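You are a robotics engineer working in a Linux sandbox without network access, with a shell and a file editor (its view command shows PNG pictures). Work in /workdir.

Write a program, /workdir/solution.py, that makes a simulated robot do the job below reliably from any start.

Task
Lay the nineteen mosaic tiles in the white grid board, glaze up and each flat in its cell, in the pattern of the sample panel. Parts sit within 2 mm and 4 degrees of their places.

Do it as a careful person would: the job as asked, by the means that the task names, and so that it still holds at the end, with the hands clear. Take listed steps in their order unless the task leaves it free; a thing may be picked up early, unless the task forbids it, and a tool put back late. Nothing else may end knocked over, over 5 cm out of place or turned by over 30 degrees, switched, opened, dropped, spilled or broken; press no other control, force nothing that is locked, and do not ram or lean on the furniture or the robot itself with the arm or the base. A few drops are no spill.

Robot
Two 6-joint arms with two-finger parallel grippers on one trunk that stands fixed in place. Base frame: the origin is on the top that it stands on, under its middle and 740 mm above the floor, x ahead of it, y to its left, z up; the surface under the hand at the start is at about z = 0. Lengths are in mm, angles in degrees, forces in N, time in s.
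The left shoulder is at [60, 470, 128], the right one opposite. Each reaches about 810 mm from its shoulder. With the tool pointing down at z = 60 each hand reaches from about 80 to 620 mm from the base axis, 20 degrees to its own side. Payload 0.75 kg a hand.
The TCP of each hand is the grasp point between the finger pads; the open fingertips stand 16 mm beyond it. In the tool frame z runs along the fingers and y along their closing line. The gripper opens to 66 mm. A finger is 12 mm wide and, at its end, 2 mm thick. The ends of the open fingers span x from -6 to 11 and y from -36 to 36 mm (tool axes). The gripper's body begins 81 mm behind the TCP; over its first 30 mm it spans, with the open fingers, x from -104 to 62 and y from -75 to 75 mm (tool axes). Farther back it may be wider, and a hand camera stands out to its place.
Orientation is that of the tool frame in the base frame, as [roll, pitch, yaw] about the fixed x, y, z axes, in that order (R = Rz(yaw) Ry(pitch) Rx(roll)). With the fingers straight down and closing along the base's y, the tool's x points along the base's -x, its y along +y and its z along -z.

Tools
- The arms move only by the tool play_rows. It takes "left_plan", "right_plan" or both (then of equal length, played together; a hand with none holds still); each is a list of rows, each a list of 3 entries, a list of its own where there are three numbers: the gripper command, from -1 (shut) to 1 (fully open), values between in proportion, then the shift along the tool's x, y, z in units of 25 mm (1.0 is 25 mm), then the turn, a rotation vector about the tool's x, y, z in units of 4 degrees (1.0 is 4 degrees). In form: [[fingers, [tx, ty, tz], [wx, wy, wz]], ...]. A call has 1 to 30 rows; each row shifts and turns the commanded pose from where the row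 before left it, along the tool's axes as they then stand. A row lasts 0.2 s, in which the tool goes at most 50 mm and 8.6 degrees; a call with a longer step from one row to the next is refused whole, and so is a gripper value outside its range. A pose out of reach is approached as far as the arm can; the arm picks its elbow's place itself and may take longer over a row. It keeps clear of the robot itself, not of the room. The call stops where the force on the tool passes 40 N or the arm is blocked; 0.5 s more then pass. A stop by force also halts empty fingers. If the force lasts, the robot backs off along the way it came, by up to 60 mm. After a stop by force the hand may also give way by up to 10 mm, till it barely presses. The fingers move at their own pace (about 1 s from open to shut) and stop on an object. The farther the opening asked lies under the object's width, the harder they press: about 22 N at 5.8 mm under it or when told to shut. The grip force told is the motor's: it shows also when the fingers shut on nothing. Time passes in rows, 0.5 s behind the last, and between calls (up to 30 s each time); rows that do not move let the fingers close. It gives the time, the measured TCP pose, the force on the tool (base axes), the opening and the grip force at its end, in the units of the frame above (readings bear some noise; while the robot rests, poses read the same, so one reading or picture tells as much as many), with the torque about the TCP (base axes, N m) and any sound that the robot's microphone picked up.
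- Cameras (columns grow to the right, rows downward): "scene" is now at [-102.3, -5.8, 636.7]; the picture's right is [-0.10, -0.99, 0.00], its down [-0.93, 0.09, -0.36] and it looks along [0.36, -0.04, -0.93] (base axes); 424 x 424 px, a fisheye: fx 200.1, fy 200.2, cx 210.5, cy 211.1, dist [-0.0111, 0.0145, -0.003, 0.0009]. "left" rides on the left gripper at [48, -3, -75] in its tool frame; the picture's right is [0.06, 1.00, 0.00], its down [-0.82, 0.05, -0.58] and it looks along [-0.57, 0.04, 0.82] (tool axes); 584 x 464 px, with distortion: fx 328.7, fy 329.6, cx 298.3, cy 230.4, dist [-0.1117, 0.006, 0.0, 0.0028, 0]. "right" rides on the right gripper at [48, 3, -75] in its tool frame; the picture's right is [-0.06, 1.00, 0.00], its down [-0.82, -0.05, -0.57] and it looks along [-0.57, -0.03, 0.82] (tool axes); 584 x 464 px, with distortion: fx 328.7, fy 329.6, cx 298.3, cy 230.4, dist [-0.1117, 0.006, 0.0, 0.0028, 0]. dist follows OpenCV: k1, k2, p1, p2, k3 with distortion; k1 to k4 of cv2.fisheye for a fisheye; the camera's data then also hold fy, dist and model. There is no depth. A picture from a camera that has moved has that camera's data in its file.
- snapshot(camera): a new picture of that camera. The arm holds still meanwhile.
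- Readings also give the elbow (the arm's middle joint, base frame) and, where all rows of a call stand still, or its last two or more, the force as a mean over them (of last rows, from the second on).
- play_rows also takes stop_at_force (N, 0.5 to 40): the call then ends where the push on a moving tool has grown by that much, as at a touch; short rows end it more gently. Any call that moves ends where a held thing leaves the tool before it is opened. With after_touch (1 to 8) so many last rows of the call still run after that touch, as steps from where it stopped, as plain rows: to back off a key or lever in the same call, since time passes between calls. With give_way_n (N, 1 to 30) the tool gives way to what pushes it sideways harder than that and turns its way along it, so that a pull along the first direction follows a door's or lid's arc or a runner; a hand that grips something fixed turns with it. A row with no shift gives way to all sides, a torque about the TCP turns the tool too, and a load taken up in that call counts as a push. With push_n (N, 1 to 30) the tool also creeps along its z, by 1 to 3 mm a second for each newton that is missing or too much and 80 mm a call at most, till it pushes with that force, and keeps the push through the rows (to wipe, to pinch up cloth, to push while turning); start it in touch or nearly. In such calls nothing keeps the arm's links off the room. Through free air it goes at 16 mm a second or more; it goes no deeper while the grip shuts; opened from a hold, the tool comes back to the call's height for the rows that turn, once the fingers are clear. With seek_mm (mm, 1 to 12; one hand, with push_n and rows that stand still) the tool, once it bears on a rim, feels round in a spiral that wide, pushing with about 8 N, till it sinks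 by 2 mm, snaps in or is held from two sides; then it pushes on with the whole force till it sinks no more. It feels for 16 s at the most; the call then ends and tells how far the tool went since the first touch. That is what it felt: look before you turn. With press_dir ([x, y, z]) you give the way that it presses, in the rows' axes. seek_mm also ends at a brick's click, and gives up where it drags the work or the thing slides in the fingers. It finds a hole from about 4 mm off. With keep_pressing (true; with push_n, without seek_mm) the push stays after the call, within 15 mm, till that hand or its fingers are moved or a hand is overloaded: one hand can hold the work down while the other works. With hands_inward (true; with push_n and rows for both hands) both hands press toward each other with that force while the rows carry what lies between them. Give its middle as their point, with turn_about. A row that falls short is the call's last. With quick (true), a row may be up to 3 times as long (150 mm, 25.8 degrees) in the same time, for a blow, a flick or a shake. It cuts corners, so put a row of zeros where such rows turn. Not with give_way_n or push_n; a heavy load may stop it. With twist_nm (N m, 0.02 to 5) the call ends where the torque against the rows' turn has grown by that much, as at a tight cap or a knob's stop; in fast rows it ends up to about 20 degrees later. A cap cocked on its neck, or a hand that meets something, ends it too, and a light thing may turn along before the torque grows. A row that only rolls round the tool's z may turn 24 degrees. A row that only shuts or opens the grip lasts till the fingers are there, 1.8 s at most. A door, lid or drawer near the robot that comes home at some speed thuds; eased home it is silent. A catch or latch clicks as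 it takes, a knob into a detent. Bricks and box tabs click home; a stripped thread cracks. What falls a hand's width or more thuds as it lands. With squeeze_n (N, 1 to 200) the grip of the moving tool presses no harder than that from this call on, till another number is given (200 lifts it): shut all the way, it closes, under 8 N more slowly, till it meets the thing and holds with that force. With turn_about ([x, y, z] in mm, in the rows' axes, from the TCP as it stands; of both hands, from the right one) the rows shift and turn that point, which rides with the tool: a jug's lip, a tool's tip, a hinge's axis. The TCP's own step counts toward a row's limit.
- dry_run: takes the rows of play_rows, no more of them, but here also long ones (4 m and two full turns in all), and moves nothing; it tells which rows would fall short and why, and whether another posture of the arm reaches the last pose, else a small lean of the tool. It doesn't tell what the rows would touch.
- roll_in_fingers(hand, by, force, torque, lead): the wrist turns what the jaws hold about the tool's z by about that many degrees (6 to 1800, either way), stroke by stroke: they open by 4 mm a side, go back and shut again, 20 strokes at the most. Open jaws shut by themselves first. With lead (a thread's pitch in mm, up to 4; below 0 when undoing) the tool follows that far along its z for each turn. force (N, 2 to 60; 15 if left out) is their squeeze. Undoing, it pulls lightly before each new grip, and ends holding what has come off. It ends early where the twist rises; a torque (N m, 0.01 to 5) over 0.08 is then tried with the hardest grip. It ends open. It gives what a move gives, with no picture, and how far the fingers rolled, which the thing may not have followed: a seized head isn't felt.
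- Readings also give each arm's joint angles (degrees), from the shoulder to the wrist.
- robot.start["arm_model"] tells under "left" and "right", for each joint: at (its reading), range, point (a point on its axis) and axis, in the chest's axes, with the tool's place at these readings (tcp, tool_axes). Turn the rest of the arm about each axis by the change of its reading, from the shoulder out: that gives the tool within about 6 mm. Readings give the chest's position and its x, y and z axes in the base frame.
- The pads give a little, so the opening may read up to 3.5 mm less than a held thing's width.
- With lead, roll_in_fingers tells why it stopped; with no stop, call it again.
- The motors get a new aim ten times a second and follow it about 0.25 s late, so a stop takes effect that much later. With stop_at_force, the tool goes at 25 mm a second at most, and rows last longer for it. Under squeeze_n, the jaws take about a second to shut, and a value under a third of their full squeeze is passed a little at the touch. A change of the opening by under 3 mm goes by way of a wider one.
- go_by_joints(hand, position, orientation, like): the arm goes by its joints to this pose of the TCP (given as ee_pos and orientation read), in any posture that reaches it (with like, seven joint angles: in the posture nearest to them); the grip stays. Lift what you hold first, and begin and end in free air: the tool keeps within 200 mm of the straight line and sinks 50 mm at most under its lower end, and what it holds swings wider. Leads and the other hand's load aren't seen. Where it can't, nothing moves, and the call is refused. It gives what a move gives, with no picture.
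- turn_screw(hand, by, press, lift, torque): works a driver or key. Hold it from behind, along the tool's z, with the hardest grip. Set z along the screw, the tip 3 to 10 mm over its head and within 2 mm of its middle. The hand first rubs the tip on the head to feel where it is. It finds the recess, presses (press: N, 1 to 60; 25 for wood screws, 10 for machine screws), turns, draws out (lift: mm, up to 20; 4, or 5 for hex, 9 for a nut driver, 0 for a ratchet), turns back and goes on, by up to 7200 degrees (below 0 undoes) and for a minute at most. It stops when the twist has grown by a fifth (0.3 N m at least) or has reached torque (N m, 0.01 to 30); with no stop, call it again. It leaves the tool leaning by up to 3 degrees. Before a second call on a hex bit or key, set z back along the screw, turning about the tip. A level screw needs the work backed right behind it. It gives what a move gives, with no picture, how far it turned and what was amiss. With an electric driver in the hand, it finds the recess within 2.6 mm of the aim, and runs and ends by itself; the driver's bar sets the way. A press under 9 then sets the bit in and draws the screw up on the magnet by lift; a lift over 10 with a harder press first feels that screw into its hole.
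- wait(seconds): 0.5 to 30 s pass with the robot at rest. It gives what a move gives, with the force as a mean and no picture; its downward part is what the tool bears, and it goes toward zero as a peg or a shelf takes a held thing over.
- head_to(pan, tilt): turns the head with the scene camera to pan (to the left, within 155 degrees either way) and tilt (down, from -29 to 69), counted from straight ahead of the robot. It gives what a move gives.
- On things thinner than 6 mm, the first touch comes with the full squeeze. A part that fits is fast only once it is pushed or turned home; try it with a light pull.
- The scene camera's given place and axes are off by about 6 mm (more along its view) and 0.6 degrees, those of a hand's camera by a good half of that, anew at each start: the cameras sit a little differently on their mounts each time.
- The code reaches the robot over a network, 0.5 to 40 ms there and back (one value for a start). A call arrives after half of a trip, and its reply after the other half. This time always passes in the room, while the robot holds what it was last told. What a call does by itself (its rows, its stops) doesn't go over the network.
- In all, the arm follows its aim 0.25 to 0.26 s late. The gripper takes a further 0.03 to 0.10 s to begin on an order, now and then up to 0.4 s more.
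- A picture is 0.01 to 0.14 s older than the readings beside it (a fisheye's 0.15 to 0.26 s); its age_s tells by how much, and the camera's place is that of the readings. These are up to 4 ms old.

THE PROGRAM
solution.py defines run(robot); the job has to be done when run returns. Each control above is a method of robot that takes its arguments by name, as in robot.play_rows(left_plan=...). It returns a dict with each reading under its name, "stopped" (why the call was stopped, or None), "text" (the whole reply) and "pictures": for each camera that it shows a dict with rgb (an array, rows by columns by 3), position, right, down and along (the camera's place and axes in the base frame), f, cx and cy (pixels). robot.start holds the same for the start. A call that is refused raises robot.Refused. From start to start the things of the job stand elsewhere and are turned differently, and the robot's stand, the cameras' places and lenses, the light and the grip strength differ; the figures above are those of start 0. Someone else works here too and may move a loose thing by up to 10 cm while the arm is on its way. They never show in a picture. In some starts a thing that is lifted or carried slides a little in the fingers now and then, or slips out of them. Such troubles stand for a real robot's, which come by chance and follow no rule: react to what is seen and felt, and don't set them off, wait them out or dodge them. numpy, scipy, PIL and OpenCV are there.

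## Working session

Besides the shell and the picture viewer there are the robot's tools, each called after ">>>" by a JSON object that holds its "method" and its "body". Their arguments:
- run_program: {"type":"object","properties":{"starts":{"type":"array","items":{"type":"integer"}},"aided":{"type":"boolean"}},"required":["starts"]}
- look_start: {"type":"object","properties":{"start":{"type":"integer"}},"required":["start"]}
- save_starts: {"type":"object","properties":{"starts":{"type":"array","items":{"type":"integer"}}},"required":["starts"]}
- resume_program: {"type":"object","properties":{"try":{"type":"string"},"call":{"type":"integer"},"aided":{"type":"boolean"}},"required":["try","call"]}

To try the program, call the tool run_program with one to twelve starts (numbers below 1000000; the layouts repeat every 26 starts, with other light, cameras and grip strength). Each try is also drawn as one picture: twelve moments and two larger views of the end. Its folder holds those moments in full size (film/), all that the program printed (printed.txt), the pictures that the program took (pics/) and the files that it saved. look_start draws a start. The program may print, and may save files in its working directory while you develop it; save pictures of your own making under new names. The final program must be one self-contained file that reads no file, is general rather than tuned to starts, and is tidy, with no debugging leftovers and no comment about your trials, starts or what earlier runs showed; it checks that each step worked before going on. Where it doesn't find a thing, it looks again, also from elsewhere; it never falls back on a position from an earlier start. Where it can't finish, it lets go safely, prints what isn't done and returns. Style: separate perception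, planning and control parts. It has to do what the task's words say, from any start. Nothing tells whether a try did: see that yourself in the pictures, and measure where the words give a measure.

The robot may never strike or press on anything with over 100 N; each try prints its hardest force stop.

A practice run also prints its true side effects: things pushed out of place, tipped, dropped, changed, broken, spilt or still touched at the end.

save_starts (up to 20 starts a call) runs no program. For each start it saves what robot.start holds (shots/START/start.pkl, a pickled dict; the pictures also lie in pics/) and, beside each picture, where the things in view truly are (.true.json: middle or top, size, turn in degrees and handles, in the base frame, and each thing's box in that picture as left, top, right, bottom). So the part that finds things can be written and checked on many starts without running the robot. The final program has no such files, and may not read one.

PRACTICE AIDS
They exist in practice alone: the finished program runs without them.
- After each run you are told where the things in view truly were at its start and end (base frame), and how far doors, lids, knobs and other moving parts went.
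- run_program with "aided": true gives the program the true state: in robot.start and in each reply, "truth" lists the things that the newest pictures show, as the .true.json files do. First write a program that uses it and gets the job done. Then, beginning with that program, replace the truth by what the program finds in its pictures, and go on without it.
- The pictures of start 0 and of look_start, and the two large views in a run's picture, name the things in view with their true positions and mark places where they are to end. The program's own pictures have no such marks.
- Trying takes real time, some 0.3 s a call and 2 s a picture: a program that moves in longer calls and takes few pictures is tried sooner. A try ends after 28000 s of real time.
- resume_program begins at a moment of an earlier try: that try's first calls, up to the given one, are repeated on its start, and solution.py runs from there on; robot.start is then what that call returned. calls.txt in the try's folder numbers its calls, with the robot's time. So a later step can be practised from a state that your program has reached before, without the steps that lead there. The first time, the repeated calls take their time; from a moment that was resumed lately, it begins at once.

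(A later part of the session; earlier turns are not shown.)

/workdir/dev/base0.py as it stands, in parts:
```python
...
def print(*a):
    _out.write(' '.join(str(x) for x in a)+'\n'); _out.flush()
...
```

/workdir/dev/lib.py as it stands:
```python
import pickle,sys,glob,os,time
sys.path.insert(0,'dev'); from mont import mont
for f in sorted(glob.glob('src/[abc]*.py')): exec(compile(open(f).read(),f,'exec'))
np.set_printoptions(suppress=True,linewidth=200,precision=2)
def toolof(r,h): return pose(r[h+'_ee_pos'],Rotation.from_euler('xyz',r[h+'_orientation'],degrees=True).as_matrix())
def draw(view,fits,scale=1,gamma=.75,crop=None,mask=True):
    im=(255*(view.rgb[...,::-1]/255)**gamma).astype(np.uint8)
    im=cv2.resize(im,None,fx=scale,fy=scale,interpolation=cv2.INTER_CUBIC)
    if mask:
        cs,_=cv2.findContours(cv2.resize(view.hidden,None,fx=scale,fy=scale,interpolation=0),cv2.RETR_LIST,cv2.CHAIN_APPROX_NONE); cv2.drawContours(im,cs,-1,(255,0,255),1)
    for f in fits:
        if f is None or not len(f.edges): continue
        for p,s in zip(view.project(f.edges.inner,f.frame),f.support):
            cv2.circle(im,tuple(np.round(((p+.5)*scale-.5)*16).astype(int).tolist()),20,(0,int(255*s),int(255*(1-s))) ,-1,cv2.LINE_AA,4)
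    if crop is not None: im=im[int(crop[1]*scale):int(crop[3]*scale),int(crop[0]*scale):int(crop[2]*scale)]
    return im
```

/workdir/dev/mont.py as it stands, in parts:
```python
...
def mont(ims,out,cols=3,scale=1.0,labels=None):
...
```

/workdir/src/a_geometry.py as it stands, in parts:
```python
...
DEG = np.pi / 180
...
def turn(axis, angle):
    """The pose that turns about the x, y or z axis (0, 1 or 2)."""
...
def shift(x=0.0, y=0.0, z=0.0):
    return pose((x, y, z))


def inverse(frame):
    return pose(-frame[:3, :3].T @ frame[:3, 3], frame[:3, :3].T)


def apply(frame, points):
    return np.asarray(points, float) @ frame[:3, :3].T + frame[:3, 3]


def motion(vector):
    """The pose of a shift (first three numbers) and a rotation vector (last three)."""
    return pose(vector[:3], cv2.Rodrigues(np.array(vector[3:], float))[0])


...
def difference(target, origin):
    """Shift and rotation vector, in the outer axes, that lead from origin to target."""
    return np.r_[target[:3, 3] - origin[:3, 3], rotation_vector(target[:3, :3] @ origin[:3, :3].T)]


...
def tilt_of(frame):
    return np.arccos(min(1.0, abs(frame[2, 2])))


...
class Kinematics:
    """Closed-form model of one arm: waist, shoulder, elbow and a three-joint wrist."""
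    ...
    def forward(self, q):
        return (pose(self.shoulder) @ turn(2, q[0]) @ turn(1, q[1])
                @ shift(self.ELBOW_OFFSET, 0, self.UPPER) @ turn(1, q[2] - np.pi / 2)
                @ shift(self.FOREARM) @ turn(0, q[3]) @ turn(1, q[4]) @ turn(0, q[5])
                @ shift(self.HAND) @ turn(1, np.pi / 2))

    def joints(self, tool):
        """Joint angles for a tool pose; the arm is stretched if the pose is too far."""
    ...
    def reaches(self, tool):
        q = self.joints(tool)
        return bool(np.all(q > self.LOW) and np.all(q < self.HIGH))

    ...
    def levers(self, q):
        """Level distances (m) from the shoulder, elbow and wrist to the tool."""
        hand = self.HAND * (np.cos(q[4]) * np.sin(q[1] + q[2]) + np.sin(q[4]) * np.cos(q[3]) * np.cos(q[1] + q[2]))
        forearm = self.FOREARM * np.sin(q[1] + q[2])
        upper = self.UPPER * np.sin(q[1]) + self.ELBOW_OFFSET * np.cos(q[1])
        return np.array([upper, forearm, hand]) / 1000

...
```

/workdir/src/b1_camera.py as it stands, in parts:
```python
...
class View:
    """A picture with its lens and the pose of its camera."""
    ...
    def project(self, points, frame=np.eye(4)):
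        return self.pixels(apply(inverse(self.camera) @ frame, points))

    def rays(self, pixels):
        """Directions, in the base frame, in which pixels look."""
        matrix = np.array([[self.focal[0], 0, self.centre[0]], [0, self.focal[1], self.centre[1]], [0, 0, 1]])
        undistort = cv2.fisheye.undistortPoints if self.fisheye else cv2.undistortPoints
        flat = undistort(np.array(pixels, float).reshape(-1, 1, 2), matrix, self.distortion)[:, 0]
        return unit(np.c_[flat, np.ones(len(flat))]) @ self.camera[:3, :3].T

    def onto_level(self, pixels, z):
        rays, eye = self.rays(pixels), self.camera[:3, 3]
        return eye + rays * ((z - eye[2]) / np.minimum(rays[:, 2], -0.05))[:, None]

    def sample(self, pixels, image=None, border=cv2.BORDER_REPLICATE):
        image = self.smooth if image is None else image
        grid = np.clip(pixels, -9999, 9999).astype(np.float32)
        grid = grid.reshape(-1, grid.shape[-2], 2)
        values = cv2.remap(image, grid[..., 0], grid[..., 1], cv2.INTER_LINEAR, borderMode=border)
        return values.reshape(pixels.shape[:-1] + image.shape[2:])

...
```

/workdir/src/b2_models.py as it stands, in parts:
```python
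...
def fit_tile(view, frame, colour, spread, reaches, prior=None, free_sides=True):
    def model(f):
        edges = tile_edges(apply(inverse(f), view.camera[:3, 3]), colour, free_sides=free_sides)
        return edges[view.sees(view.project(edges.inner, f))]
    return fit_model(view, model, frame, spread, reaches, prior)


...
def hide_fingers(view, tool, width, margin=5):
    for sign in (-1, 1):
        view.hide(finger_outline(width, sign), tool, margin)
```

View /workdir/start0/pics/000_scene.png

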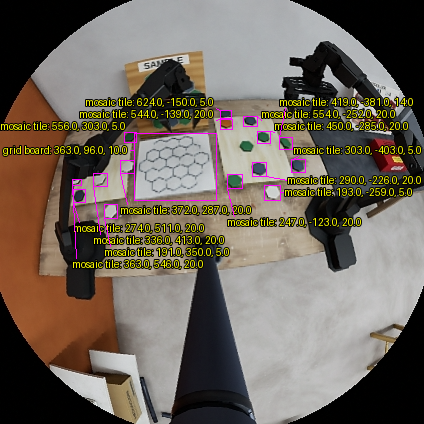

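```bash
cd /workdir && ls runs runs/007_start1 runs/007_start1/pics | head -80; ls shots/3 shots/3/pics; python3 -c "
import pickle
st=pickle.load(open('shots/3/start.pkl','rb'))
print(st.keys()); print({k:(v if k!='rgb' else v.shape) for k,v in st['pictures']['scene'].items()})
S=pickle.load(open('runs/007_start1/shots.pkl','rb'))
for t in S[-1]['truth']: print(t)
"
```

```text
runs:
002_start1
004_start0
005_start0
005_start1
005_start10
006_start1
007_start1
007_start14
007_start20
007_start25

runs/007_start1:
calls.txt
film
film.png
moves.pkl
out.txt
pics
printed.txt
shots.pkl
solution.py

runs/007_start1/pics:
000_left.json
000_left.png
000_right.json
000_right.png
000_scene.json
000_scene.png
004_scene.json
004_scene.png
006_left.json
006_left.png
008_left.json
008_left.png
016_left.json
016_left.png
023_left.json
023_left.png
028_left.json
028_left.png
034_left.json
034_left.png
041_left.json
041_left.png
047_left.json
047_left.png
052_left.json
052_left.png
056_left.json
056_left.png
060_left.json
060_left.png
064_left.json
064_left.png
069_left.json
069_left.png
073_left.json
073_left.png
077_left.json
077_left.png
080_left.json
080_left.png
091_left.json
091_left.png
096_right.json
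096_right.png
098_right.json
098_right.png
100_right.json
100_right.png
115_right.json
115_right.png
130_right.json
130_right.png
144_right.json
144_right.png
159_right.json
159_right.png
shots/3:
pics
start.pkl

shots/3/pics:
000_left.json
000_left.png
000_left.true.json
000_right.json
000_right.png
000_right.true.json
000_scene.json
000_scene.png
000_scene.true.json
dict_keys(['stopped', 'text', 't', 'left_ee_pos', 'left_orientation', 'left_wrist_force', 'left_wrist_torque', 'left_gripper_width', 'left_gripper_force', 'left_joint angles', 'left_elbow', 'right_ee_pos', 'right_orientation', 'right_wrist_force', 'right_wrist_torque', 'right_gripper_width', 'right_gripper_force', 'right_joint angles', 'right_elbow', 'chest position', 'chest axes', 'head pan, tilt', 'pictures', 'arm_model'])
{'position': array([-95.4,  -9.8, 642.5]), 'right': array([-0.1492, -0.9888,  0.    ]), 'down': array([-0.8842,  0.1334, -0.4477]), 'along': array([ 0.4427, -0.0668, -0.8942]), 'f': 200.1, 'cx': 210.5, 'cy': 211.1, 'fy': 200.2, 'dist': array([-0.0111,  0.0145, -0.003 ,  0.0009]), 'model': 'fisheye', 'age_s': 0.17, 'rgb': (424, 424, 3)}
{'name': 'grid board', 'centre': [313.0, 93.0, 10.0], 'size': [300.0, 280.0, 21.0], 'yaw': -90.0, 'tilt': 0, 'foot_top_z': [0.0, 21.0]}
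{'name': 'mosaic tile', 'centre': [455.0, -371.0, 14.0], 'size': [51.0, 59.0, 10.0], 'yaw': 79.0, 'tilt': 20, 'foot_top_z': [-1.0, 30.0]}
{'name': 'mosaic tile', 'centre': [275.0, 569.0, 15.0], 'size': [51.0, 59.0, 10.0], 'yaw': -116.0, 'tilt': 20, 'foot_top_z': [-2.0, 32.0]}
{'name': 'mosaic tile', 'centre': [485.0, 435.0, 5.0], 'size': [51.0, 59.0, 10.0], 'yaw': -10.0, 'tilt': 0, 'foot_top_z': [0.0, 11.0]}
{'name': 'mosaic tile', 'centre': [189.0, -108.0, 20.0], 'size': [51.0, 59.0, 10.0], 'yaw': 76.0, 'tilt': 0, 'foot_top_z': [15.0, 26.0]}
{'name': 'mosaic tile', 'centre': [259.0, 410.0, 20.0], 'size': [51.0, 59.0, 10.0], 'yaw': -121.0, 'tilt': 0, 'foot_top_z': [15.0, 26.0]}
{'name': 'mosaic tile', 'centre': [385.0, 297.0, 20.0], 'size': [51.0, 59.0, 10.0], 'yaw': 28.0, 'tilt': 0, 'foot_top_z': [15.0, 26.0]}
{'name': 'mosaic tile', 'centre': [286.0, -407.0, 5.0], 'size': [51.0, 59.0, 10.0], 'yaw': -95.0, 'tilt': 0, 'foot_top_z': [0.0, 11.0]}
{'name': 'mosaic tile', 'centre': [271.0, -131.0, 20.0], 'size': [51.0, 59.0, 10.0], 'yaw': 16.0, 'tilt': 0, 'foot_top_z': [15.0, 26.0]}
{'name': 'mosaic tile', 'centre': [489.0, 350.0, 5.0], 'size': [51.0, 59.0, 10.0], 'yaw': -114.0, 'tilt': 0, 'foot_top_z': [0.0, 11.0]}
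{'name': 'mosaic tile', 'centre': [541.0, -250.0, 20.0], 'size': [51.0, 59.0, 10.0], 'yaw': 143.0, 'tilt': 0, 'foot_top_z': [15.0, 26.0]}
{'name': 'mosaic tile', 'centre': [150.0, 336.0, 5.0], 'size': [51.0, 59.0, 10.0], 'yaw': -47.0, 'tilt': 0, 'foot_top_z': [0.0, 11.0]}
{'name': 'mosaic tile', 'centre': [142.0, -293.0, 5.0], 'size': [51.0, 59.0, 10.0], 'yaw': 86.0, 'tilt': 0, 'foot_top_z': [0.0, 11.0]}
{'name': 'mosaic tile', 'centre': [561.0, -114.0, 14.0], 'size': [51.0, 59.0, 10.0], 'yaw': -171.0, 'tilt': 20, 'foot_top_z': [-1.0, 29.0]}
{'name': 'mosaic tile', 'centre': [414.0, -260.0, 20.0], 'size': [51.0, 59.0, 10.0], 'yaw': -153.0, 'tilt': 0, 'foot_top_z': [15.0, 26.0]}
{'name': 'mosaic tile', 'centre': [181.0, 577.0, 13.0], 'size': [51.0, 59.0, 10.0], 'yaw': 77.0, 'tilt': 17, 'foot_top_z': [-1.0, 27.0]}
```

```bash
cd /workdir && python3 - <<'E'
import cv2,sys
sys.path.insert(0,'dev'); from mont import mont
ims=[cv2.imread(f'runs/007_start{s}/pics/004_scene.png')[60:300,20:404] for s in (1,14,20,25)]
mont(ims,'v/a.png',2,2.2)
import pickle
ims=[]
for s in (1,14,20,25):
    S=pickle.load(open(f'runs/007_start{s}/shots.pkl','rb'))
    ims+=[x['pic']['rgb'][...,::-1] for x in S if x['tag']=='survey'][:3]
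mont(ims,'v/b.png',3,0.85)
E
```

```text
[ WARN:0@0.048] global loadsave.cpp:275 findDecoder imread_('runs/007_start20/pics/004_scene.png'): can't open/read file: check file path/integrity
Traceback (most recent call last):
  File "<stdin>", line 3, in <module>
TypeError: 'NoneType' object is not subscriptable
```

View /workdir/v/a.png

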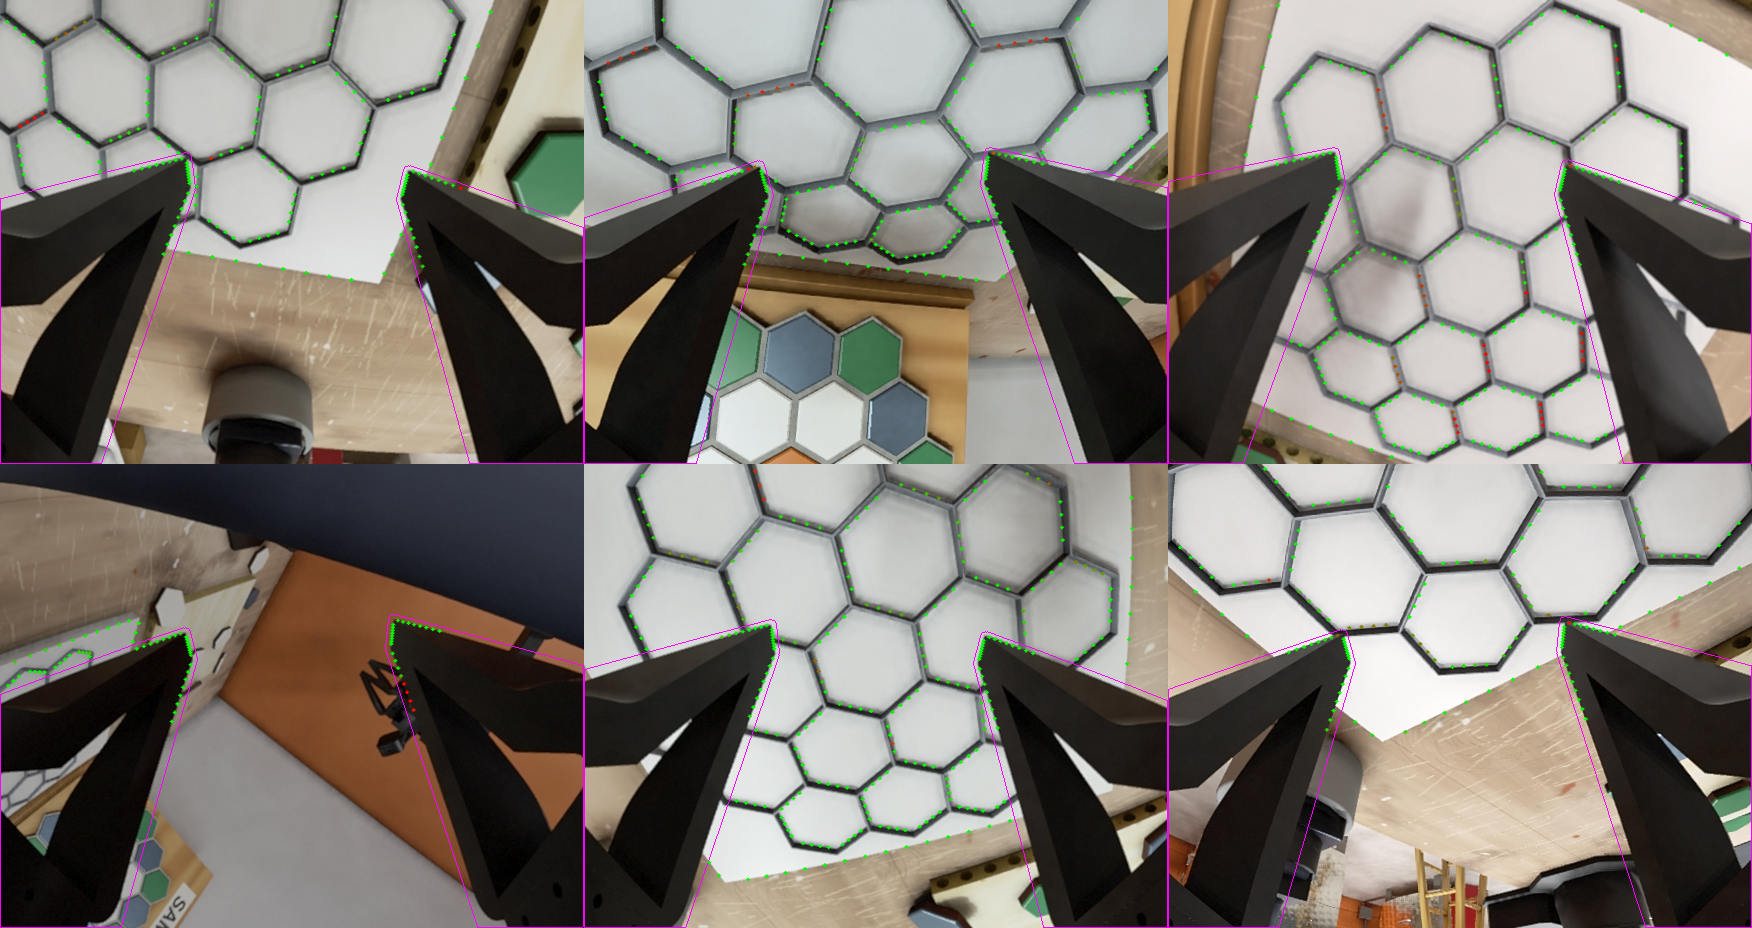

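View /workdir/v/b.png

```text
The path /workdir/v/b.png does not exist. Please provide a valid path.
```

```bash
cd /workdir && python3 - <<'E'
import cv2,sys,pickle
sys.path.insert(0,'dev'); from mont import mont
ims=[];sc=[]
for s in (1,14,20,25):
    S=pickle.load(open(f'runs/007_start{s}/shots.pkl','rb'))
    sc+=[x['pic']['rgb'][70:310,20:404,::-1] for x in S if x['tag']=='scene']
    ims+=[x['pic']['rgb'][...,::-1] for x in S if x['tag']=='survey'][:3]
mont(sc,'v/a.png',2,2.2)
mont(ims,'v/b.png',3,0.85)
E
```

```text
(no output)
```

View /workdir/v/a.png

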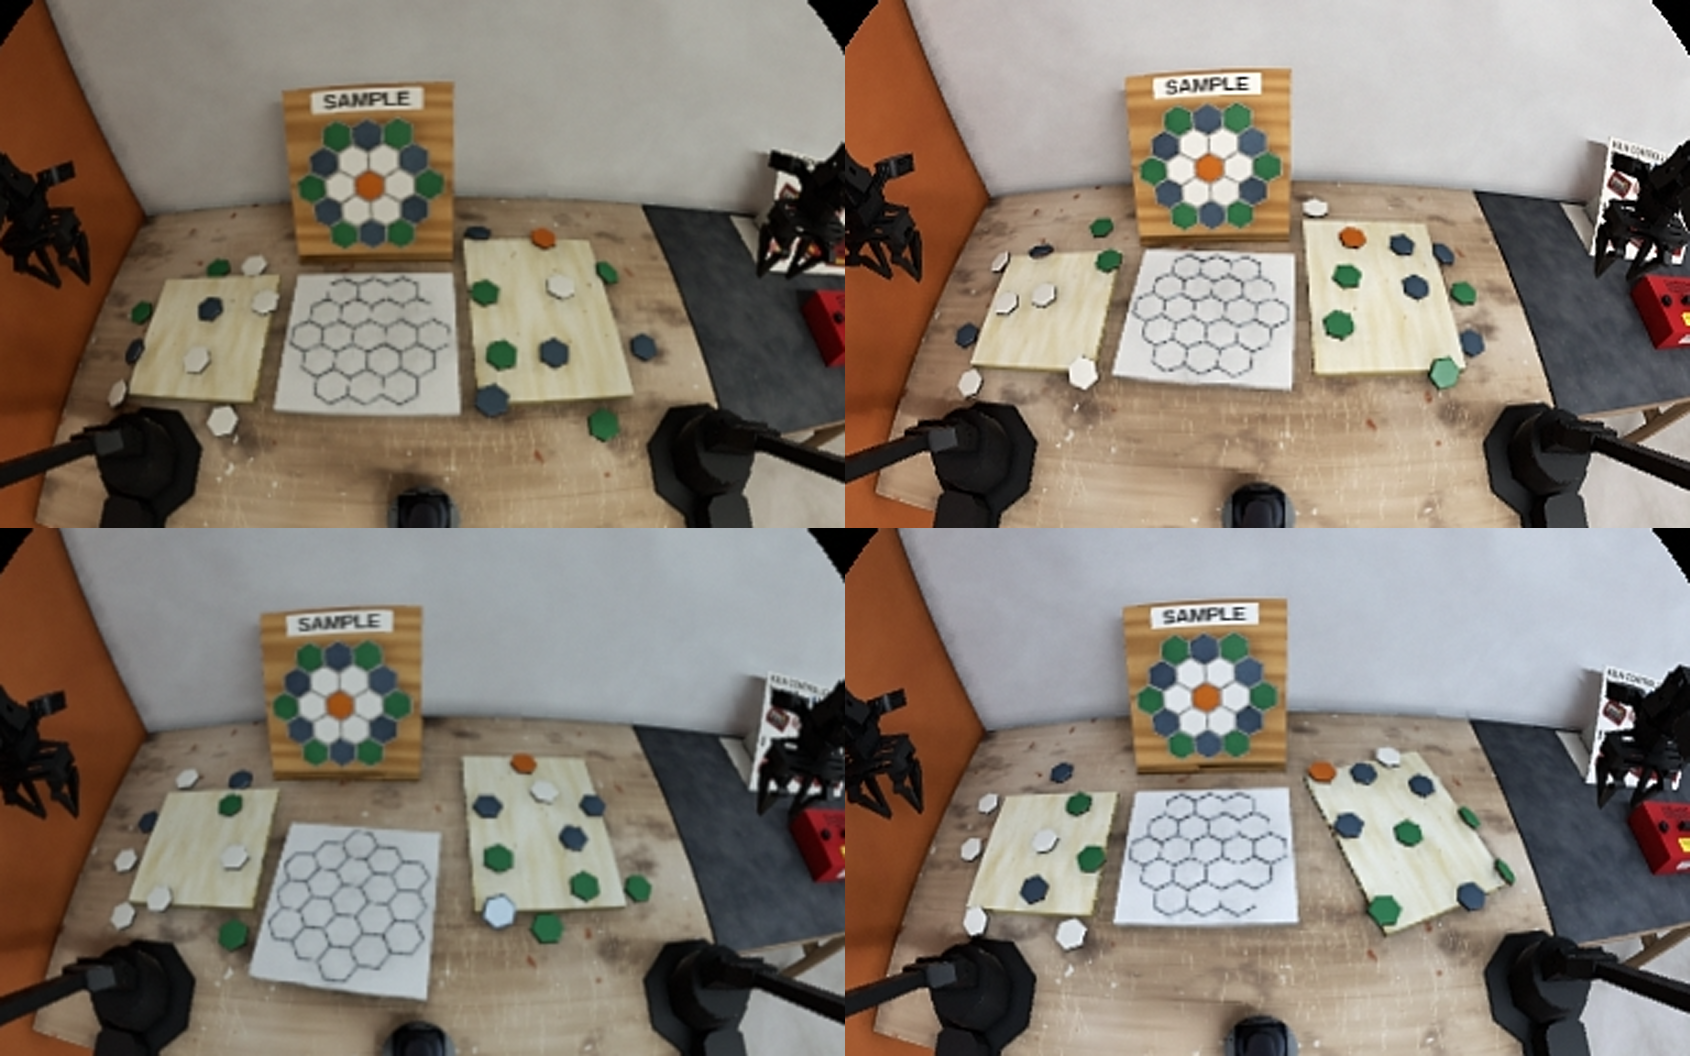

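View /workdir/v/b.png

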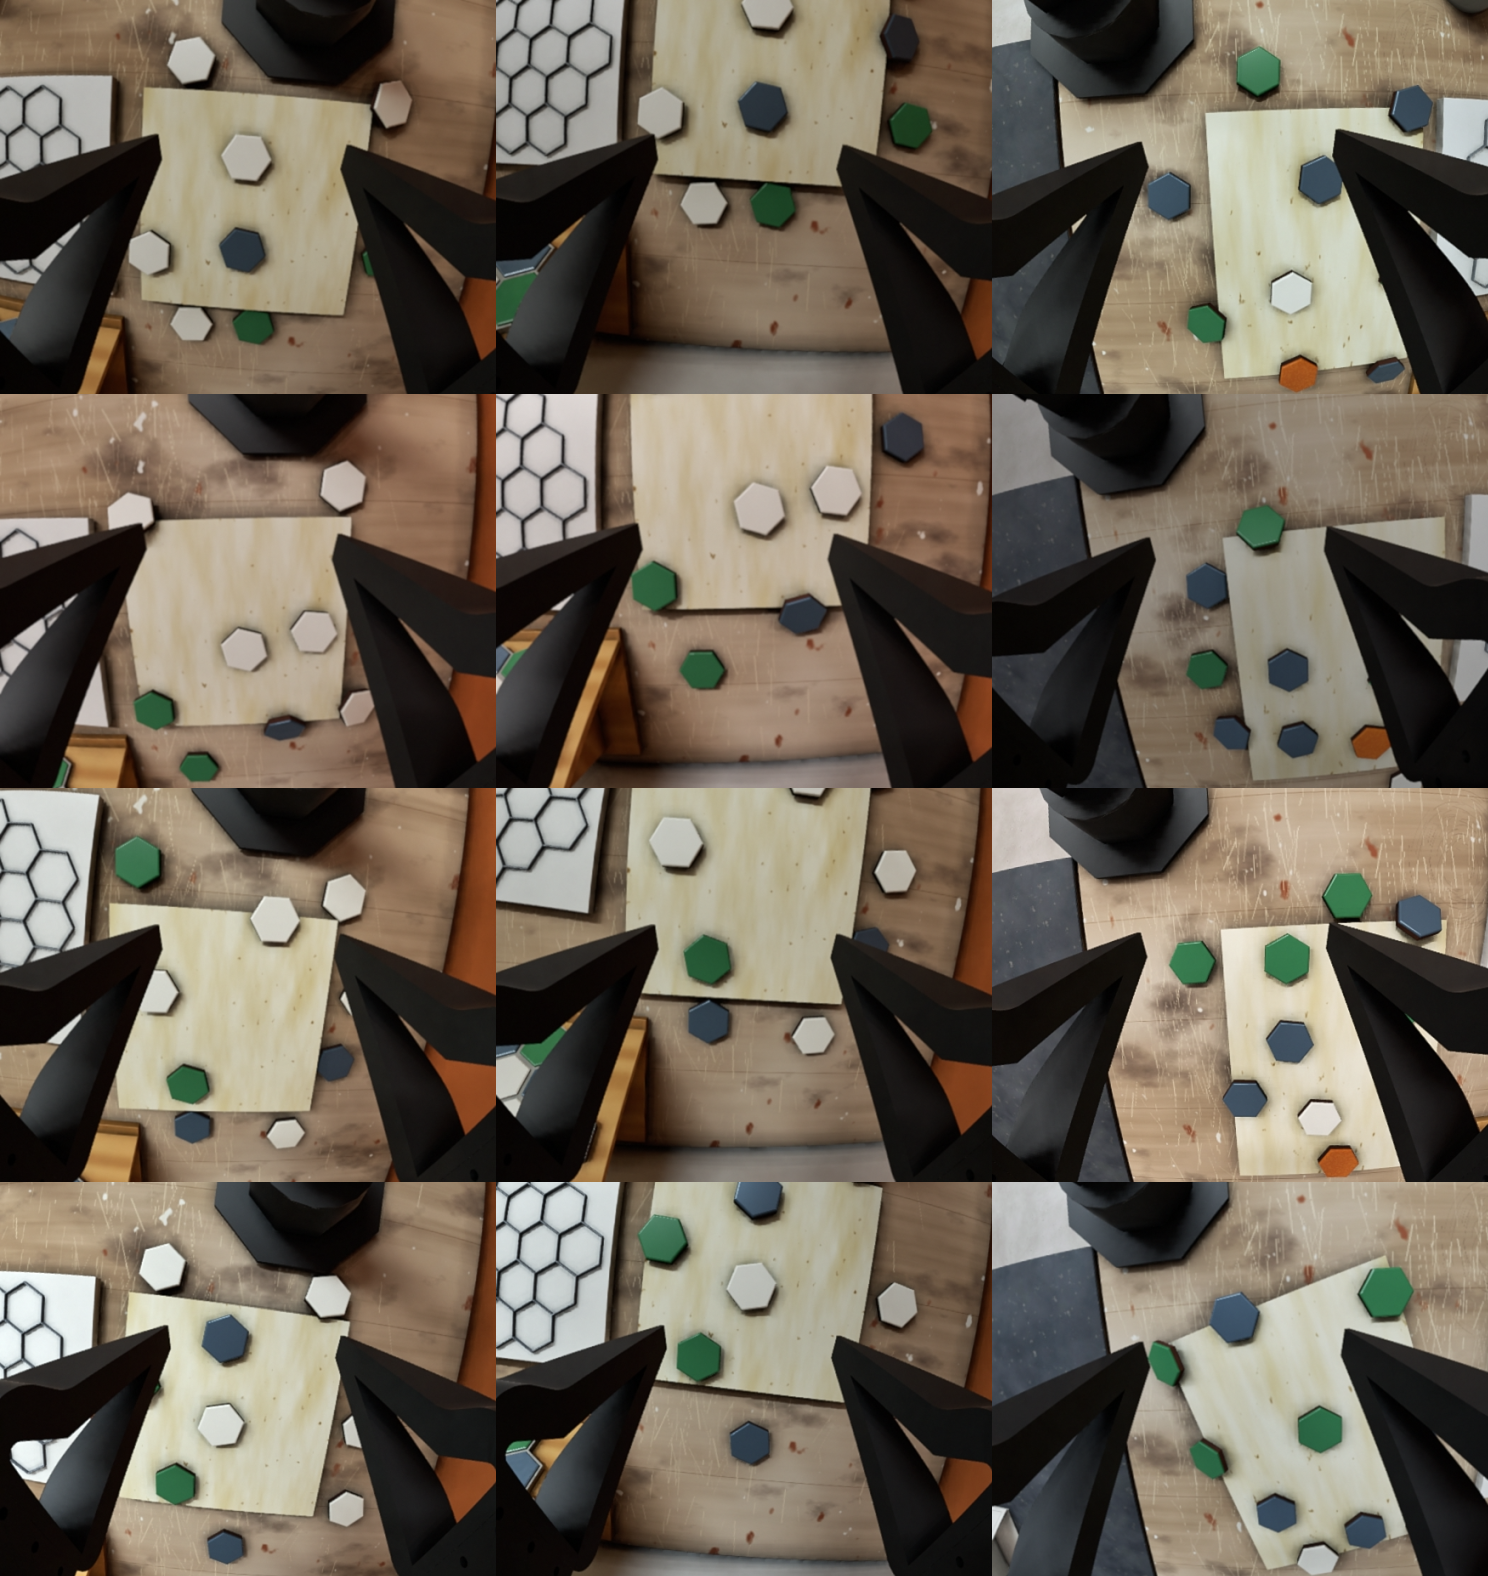

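```bash
cd /workdir && cat > dev/t11.py <<'E'
exec(open('dev/lib.py').read())
CAL=pickle.load(open('dev/cal.pkl','rb'))
ims=[]
def colour_at(v,px):
    c=v.sample(np.array(px).reshape(1,1,2))[0,0]; r,g,b=c/c.sum()
    return 'orange' if r>.5 else 'green' if g>.42 else 'blue' if c.mean()<95 else 'white'
for s in (1,14,20,25):
    S=pickle.load(open(f'runs/007_start{s}/shots.pkl','rb'))
    for x in S:
        if not x['tag'].startswith('tile') or x['cam']!='left': continue
        c=CAL[s,x['cam']]; v=View(x['pic']); T=v.camera@inverse(c['Cn']); hide_fingers(v,T@shift(*c['off']),x['width'])
        # true camera estimate
        T0,true,_,_=c['obs'][0]; dR=inverse(T0@c['Cn'])@true
        t=x['tile']; F=shift(*t['centre'])@turn(2,t['yaw']*DEG)@shift(0,0,5.25)
        F=v.camera@inverse(v.camera@dR)@F
        col=colour_at(v,v.project(np.zeros(3),F))
        fs=[]
        for a in ([None] if not t['tilt'] else np.arange(6)*60*DEG):
          for yaw in (0,30*DEG):
            F0=F@turn(2,yaw) if a is None else F@turn(2,a)@turn(0,t['tilt']*DEG)@turn(2,yaw-a)
            fs.append(fit_tile(v,F0,col,[8,8,8,.3,.3,.3],(30,20,10,5,3,3)))
        f=max(fs,key=lambda f:f.support.sum())
        W=v.camera@dR@inverse(v.camera)@f.frame
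        print(s,x['tag'],col,t['tilt'],len(f.edges),round(f.score,2),(W@shift(0,0,-5.25))[:3,3]-t['centre'],round(tilt_of(W)/DEG,1),np.sqrt(np.diag(f.covariance))*[1,1,1,57,57,57])
        p=v.project(np.zeros(3),f.frame); x0=int(np.clip(p[0]-120,0,344)); y0=int(np.clip(p[1]-100,0,264))
        if x['tag']=='tile_near': ims.append(draw(v,[f],1.7,crop=(x0,y0,x0+240,y0+200)))
mont(ims[:16],'v/a.png',4,1)
E
python3 dev/t11.py
```

```text
1 tile_far blue 20 42 0.87 [-6.09  4.8  -0.02] 21.1 [0.53 0.19 1.   1.1  1.07 0.86]
1 tile_near blue 20 42 0.91 [-4.81  3.8   1.3 ] 20.4 [0.26 0.12 0.46 0.67 0.7  0.59]
1 tile_far white 17 42 0.98 [-8.14  3.24  3.83] 17.2 [0.43 0.15 0.85 0.94 0.96 0.72]
1 tile_near white 17 42 0.98 [-6.73  2.85  3.09] 17.4 [0.25 0.12 0.41 0.57 0.58 0.53]
1 tile_far green 0 42 0.7 [-3.05  0.69  7.62] 9.9 [0.27 0.52 1.48 1.73 2.23 1.05]
1 tile_near green 0 42 0.88 [-2.08  1.48  1.88] 3.1 [0.16 0.17 0.47 1.18 1.22 0.64]
1 tile_far white 0 42 0.96 [-1.71  5.12  1.93] 3.5 [0.23 0.17 0.95 2.1  2.06 0.71]
1 tile_near white 0 42 0.96 [-1.27  4.01  2.12] 1.1 [0.14 0.13 0.44 0.98 0.94 0.5 ]
14 tile_far white 27 42 0.97 [-5.97  8.74  3.06] 20.7 [0.18 0.27 0.84 1.28 1.27 0.7 ]
14 tile_near white 27 42 0.96 [0.26 8.48 2.38] 21.3 [0.14 0.13 0.41 0.88 0.87 0.5 ]
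14 tile_far blue 24 42 0.93 [-7.55  0.27  0.52] 29.0 [0.53 0.4  0.8  0.75 0.73 0.78]
14 tile_near blue 24 42 0.9 [-3.53  4.24  1.05] 29.8 [0.31 0.24 0.37 0.5  0.45 0.59]
14 tile_far white 16 42 0.95 [-6.53 -2.12  1.2 ] 17.4 [0.21 0.2  0.94 1.84 1.92 0.69]
14 tile_near white 16 42 0.94 [-3.35  2.88  1.47] 18.8 [0.16 0.13 0.44 0.83 0.8  0.49]
14 tile_far white 0 42 0.94 [-8.61 -3.99 -0.1 ] 4.1 [0.24 0.23 1.   2.52 2.62 0.72]
14 tile_near white 0 42 0.9 [-5.45  1.56  0.65] 4.8 [0.15 0.14 0.49 1.01 1.09 0.54]
20 tile_far green 0 42 0.3 [-3.06  0.45 -0.14] 7.8 [1.53 0.83 3.22 6.11 7.51 2.08]
20 tile_near green 0 42 0.24 [-16.93   4.16  13.71] 52.0 [1.24 0.62 0.71 1.77 1.35 0.91]
20 tile_far white 0 42 0.97 [-23.32  -7.23   7.53] 5.6 [0.19 0.19 0.91 1.86 1.91 0.68]
20 tile_near white 0 42 0.95 [-18.29   1.69   7.67] 8.1 [0.13 0.14 0.45 0.91 0.94 0.5 ]
20 tile_far blue 0 42 0.22 [-7.97 16.57 12.66] 4.7 [0.69 1.06 1.8  4.62 5.75 1.87]
20 tile_near white 0 42 0.41 [-12.01 -17.05   8.23] 13.5 [0.33 0.37 0.98 1.65 1.75 1.09]
20 tile_far green 0 42 0.45 [ 4.63 -0.11  9.27] 36.7 [0.41 1.69 1.02 1.16 1.84 1.75]
20 tile_near green 0 42 0.4 [-16.33  12.41  23.39] 26.1 [0.46 0.26 0.61 1.12 0.94 0.92]
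25 tile_far white 17 42 0.98 [2.4  2.5  2.84] 17.3 [0.26 0.19 0.97 2.38 2.43 0.72]
25 tile_near white 17 42 0.98 [2.53 1.77 1.79] 17.2 [0.18 0.14 0.52 1.37 1.45 0.54]
25 tile_far blue 0 42 0.87 [ 5.06 -1.74 -0.9 ] 14.6 [0.29 0.22 1.28 2.22 2.23 0.9 ]
25 tile_near blue 0 42 0.96 [ 4.31 -2.12  1.34] 1.2 [0.14 0.19 0.53 0.92 0.96 0.56]
25 tile_far white 0 42 0.99 [ 2.58 -5.81  3.73] 0.8 [0.21 0.2  0.95 1.79 1.83 0.7 ]
25 tile_near white 0 42 0.99 [ 1.8  -5.57  2.91] 0.6 [0.15 0.16 0.49 0.92 0.92 0.53]
25 tile_far white 0 42 0.98 [3.44 0.99 2.01] 2.8 [0.18 0.23 0.96 2.22 2.2  0.7 ]
25 tile_near white 0 42 0.98 [3.13 0.1  2.  ] 2.4 [0.15 0.14 0.51 1.04 1.04 0.54]
```

View /workdir/v/a.png

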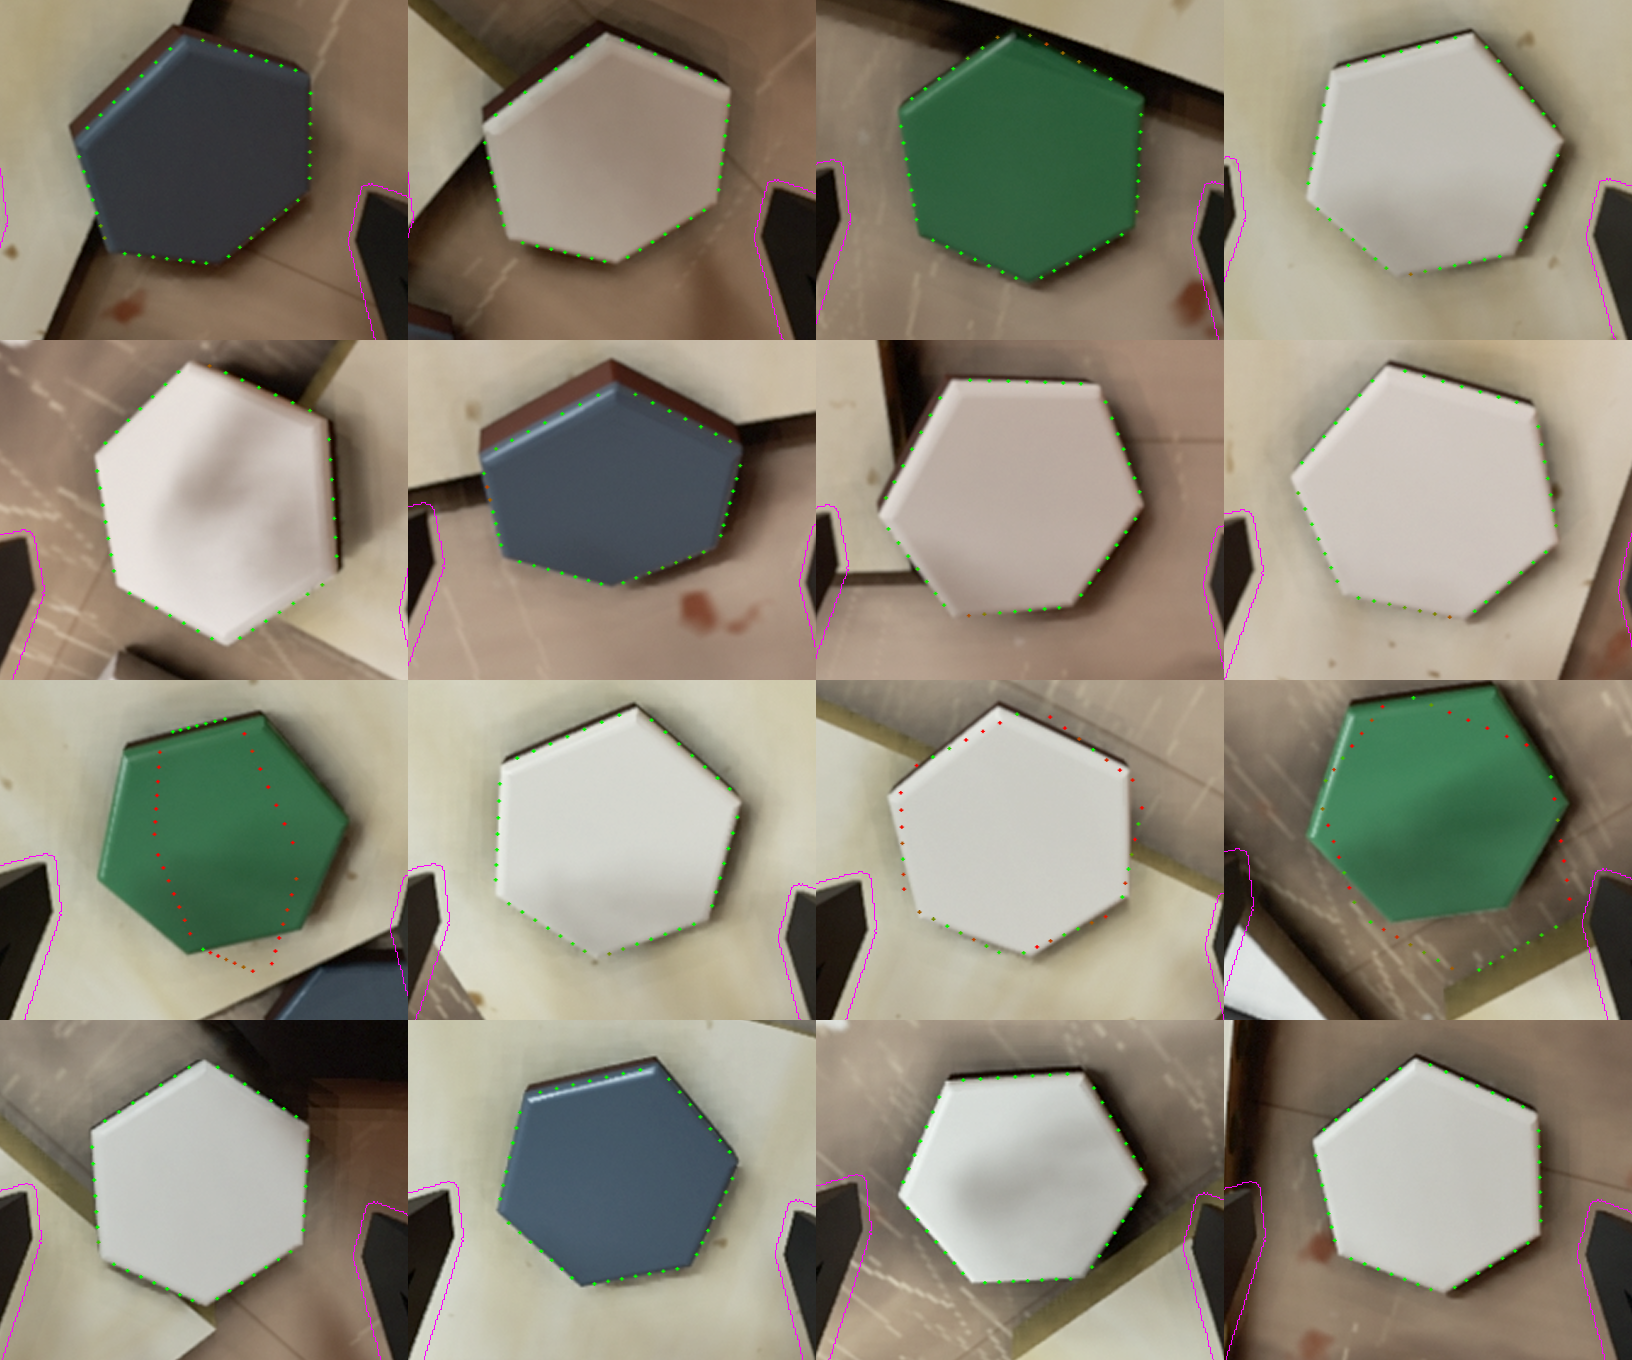

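```bash
cd /workdir && cat > dev/t12.py <<'E'
exec(open('dev/lib.py').read())
CAL=pickle.load(open('dev/cal.pkl','rb'))
def model(k,p,T,Cn):
    q=k.joints(T); u,f,h=k.levers(q)
    dq=p[:6]*DEG+np.array([0,p[12]*(u+.6*f+.3*h),p[13]*(f+.5*h),0,p[14]*h,0])*DEG
    return k.forward(q+dq)@Cn@motion(np.r_[p[6:9],p[9:12]*DEG])
for (s,h),c in CAL.items():
    k=Kinematics([60,470 if h=='left' else -470,128])
    obs=[o for o in c['obs'] if o[2]>.75 and o[3]>40 and k.reaches(o[0])]
    if len(obs)<3: print(s,h,len(obs)); continue
    sig=np.r_[[1.5]*6,[3]*3,[.4]*3,3,3,3,.5,.5,.4]
    def res(p,obs,prior=True):
        Bm=c['B']@motion([p[15],p[16],0,0,0,p[17]*DEG])@inverse(c['B'])
        r=[difference(Bm@o[1],model(k,p,o[0],c['Cn']))/np.r_[[.8]*3,[.25*DEG]*3] for o in obs]
        return np.r_[np.ravel(r),p/sig] if prior else np.array(r)*np.r_[[.8]*3,[.25]*3]
    p=least_squares(res,np.zeros(18),args=(obs,)).x
    r=res(p,obs,False)
    print(s,h,len(obs),'dq',p[:6],'cam',p[6:12],'off',c['off'],'sag',p[12:15],'rms',r.std(0))
    if h=='left' and s in(1,14): 
        for o,rr in zip(obs,r): print('     ',k.joints(o[0])/DEG,rr)
E
python3 dev/t12.py
```

```text
1 left 7 dq [ 1.04 -0.46 -0.13 -1.89  0.54 -0.53] cam [ 0.56 -0.01  0.36 -0.3   0.09  0.  ] off [ 0.89 -1.1  -0.93] sag [ 0.64  0.95 -0.53] rms [0.19 0.28 0.39 0.12 0.05 0.05]
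      [-56.18  25.53  76.62  -2.18  83.35 -20.66] [-0.39 -0.21 -0.08  0.04 -0.09  0.01]
      [-68.6   29.15  71.3    5.77  78.39 103.82] [ 0.05  0.14  0.06 -0.01 -0.03  0.08]
      [-64.86  23.38  84.42  19.97  60.48 118.47] [-0.03 -0.32 -0.69  0.05 -0.01 -0.04]
      [-44.01  13.61  99.19   0.96  65.46 -23.99] [ 0.14  0.48  0.61 -0.28 -0.06 -0.01]
      [-46.73  35.21  61.9  -17.19  96.39 -51.54] [ 0.1  -0.34  0.35  0.07  0.08 -0.07]
      [ -76.83   12.15  101.6    21.2    71.07 -107.24] [ 0.28  0.16 -0.29  0.06  0.    0.05]
      [-61.27  41.57  51.97  16.37 100.44  50.43] [ 0.1  -0.01  0.12 -0.   -0.05 -0.03]
1 right 7 dq [-1.01 -0.9   0.76  3.06  0.13 -2.07] cam [1.02 1.86 3.19 0.09 0.49 0.15] off [ 2.24 -2.38 -3.28] sag [ 0.99 -0.63 -2.29] rms [0.24 0.36 0.5  0.07 0.14 0.06]
14 left 7 dq [-1.73  0.15 -0.01  3.46 -1.46  3.06] cam [ 4.65  1.56  3.5  -0.18 -0.11  0.1 ] off [ 2.41 -6.06 -3.84] sag [ 0.05  0.92 -0.23] rms [0.25 0.49 0.42 0.17 0.14 0.08]
      [-58.28  13.27  99.8   13.33  55.65 131.27] [-0.42 -0.73  0.05  0.28 -0.23  0.1 ]
      [ -50.8    26.38   79.96   -7.85   55.76 -155.97] [-0.28  0.68  0.55 -0.09 -0.22 -0.02]
      [-52.89  41.15  49.15   2.42  89.23 110.95] [-0.05  0.65 -0.24 -0.    0.07 -0.12]
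      [-51.26  19.12  89.78 -12.37  80.08 127.81] [-0.11 -0.21  0.25 -0.28  0.13 -0.03]
      [-53.51  19.18  91.65   8.62  66.72 106.66] [0.39 0.15 0.06 0.02 0.1  0.12]
      [-62.91  22.89  81.7    3.28  71.   -34.95] [-0.31  0.13 -0.89  0.19 -0.12  0.07]
      [-55.87  10.91 102.05  -1.93  63.36  31.1 ] [ 0.04 -0.41 -0.11 -0.06 -0.08  0.08]
14 right 0
20 left 7 dq [-2.62  0.11 -0.89  3.68 -1.14 -2.57] cam [ 1.24 -0.75 -3.04 -0.37  0.22 -0.09] off [-2.56 -0.63  2.71] sag [0.52 0.1  0.39] rms [0.37 0.47 0.32 0.08 0.13 0.08]
20 right 7 dq [ 0.65 -0.94  0.16 -0.86 -0.46  0.25] cam [ 3.76 -0.76  2.61 -0.14  0.11  0.03] off [ 0.17 -4.2  -0.72] sag [ 1.86 -1.13 -0.94] rms [0.93 0.41 0.86 0.24 0.18 0.09]
25 left 7 dq [ 0.32 -0.44  0.23 -0.11  0.59 -4.09] cam [ 0.11 -2.07 -7.84  0.04  0.11 -0.28] off [-6.72 -0.6   5.51] sag [ 0.46 -0.14  0.14] rms [0.32 0.21 0.27 0.06 0.05 0.07]
25 right 7 dq [ 2.05  1.03 -1.43 -5.06 -0.06  2.04] cam [ 0.29 -4.82  7.5   0.2   0.25  0.34] off [-0.73 -0.24 -9.26] sag [-0.49  0.03  1.3 ] rms [1.39 0.57 0.32 0.1  0.26 0.04]
```

```bash
cd /workdir && cat > dev/t13.py <<'E'
exec(open('dev/lib.py').read())
# pixel positions from the 2.2x crop (x0=20,y0=70)
def px(p,ox,oy): return (np.array(p,float)-[ox,oy]+.5)/2.2-.5+[20,70]
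D={1:((0,0),[(370,185),(311,188),(429,183),(337,135),(398,131),(344,233),(400,232)],[(282,91),(453,82),(294,262),(453,261)]),
14:((845,0),[(1209,168),(1153,171),(1267,166),(1178,120),(1237,117),(1185,216),(1239,213)],[(1125,78),(1291,69),(1141,247),(1289,245)]),
20:((0,528),[(340,705),(286,706),(398,706),(310,657),(369,655),(316,753),(371,753)],[(260,614),(422,606),(274,779),(421,780)]),
25:((845,528),[(1207,697),(1150,698),(1263,696),(1175,650),(1233,647),(1181,745),(1235,743)],[(1122,606),(1286,598),(1137,773),(1286,771)])}
for s,(o,c,k) in D.items():
    S=pickle.load(open(f'runs/007_start{s}/shots.pkl','rb')); v=View([x for x in S if x['tag']=='scene'][0]['pic'])
    P=np.array([[0,0,0],[-2,0,0],[2,0,0],[-1,1.732,0],[1,1.732,0],[-1,-1.732,0],[1,-1.732,0]])*55.2
    def F(p): return shift(*p[:3])@turn(2,p[3]-np.pi/2)@turn(0,p[4])
    r=least_squares(lambda p:(v.project(P,F(p))-px(c,*o)).ravel(),[580,80,150,0,1.1]); f=F(r.x)
    R=v.rays(px(k,*o)); e=v.camera[:3,3]; t=((f[:3,3]-e)@f[:3,2])/(R@f[:3,2]); W=e+R*t[:,None]
    print(s,r.x[:3],r.x[3:]/DEG,np.abs(r.fun).max().round(2)); print(apply(inverse(f),W)[:,:2].ravel(),W[2:].ravel(), v.onto_level(px(k,*o)[2:],0).ravel())
E
python3 dev/t13.py; python3 - <<'E'
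import cv2,sys,pickle
sys.path.insert(0,'/workdir/dev'); from mont import mont
import glob
fs=sorted(glob.glob('/workdir/runs/00[2456]*/pics/*_[lr]*.png'))
print(len(fs))
ims=[]
for f in fs:
    im=cv2.imread(f); h=cv2.cvtColor(im,cv2.COLOR_BGR2HSV)
    w=((h[...,0]>12)&(h[...,0]<22)&(h[...,1]>130)&(h[...,2]>90)).mean()
    ims.append((w,f))
ims.sort(reverse=True)
mont([f for w,f in ims[:12:2]],'/workdir/v/a.png',3,.9,[f[13:] for w,f in ims[:12:2]])
E
```

```text
1 [558.3   91.19 145.1 ] [ 1.51 64.31] 0.58
[-151.19  186.52  153.26  186.98 -161.85 -150.72  156.63 -158.69] [488.73 251.27   9.28 493.65 -67.19   2.1 ] [497.   254.9    0.   495.52 -67.4    0.  ]
14 [601.43 105.15 149.13] [ 1.61 64.83] 0.3
[-151.61  187.47  156.02  186.82 -152.96 -158.76  153.48 -165.03] [529.64 256.16   5.45 535.56 -50.24  -0.23] [534.81 258.31   0.   535.35 -50.22   0.  ]
20 [579.36 149.33 147.06] [-2.68 65.17] 0.32
[-151.51  185.3   149.87  187.54 -151.4  -153.83  155.04 -149.74] [521.91 303.58   7.45 509.28  -2.6   11.17] [528.91 307.09   0.   519.61  -2.65   0.  ]
25 [604.55 112.79 143.84] [ 0.03 63.76] 0.56
[-155.99  189.99  152.5   189.97 -153.58 -154.84  156.63 -154.99] [536.03 266.33   4.95 536.11 -43.87   4.81] [540.77 268.37   0.   540.72 -44.2    0.  ]
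44
```

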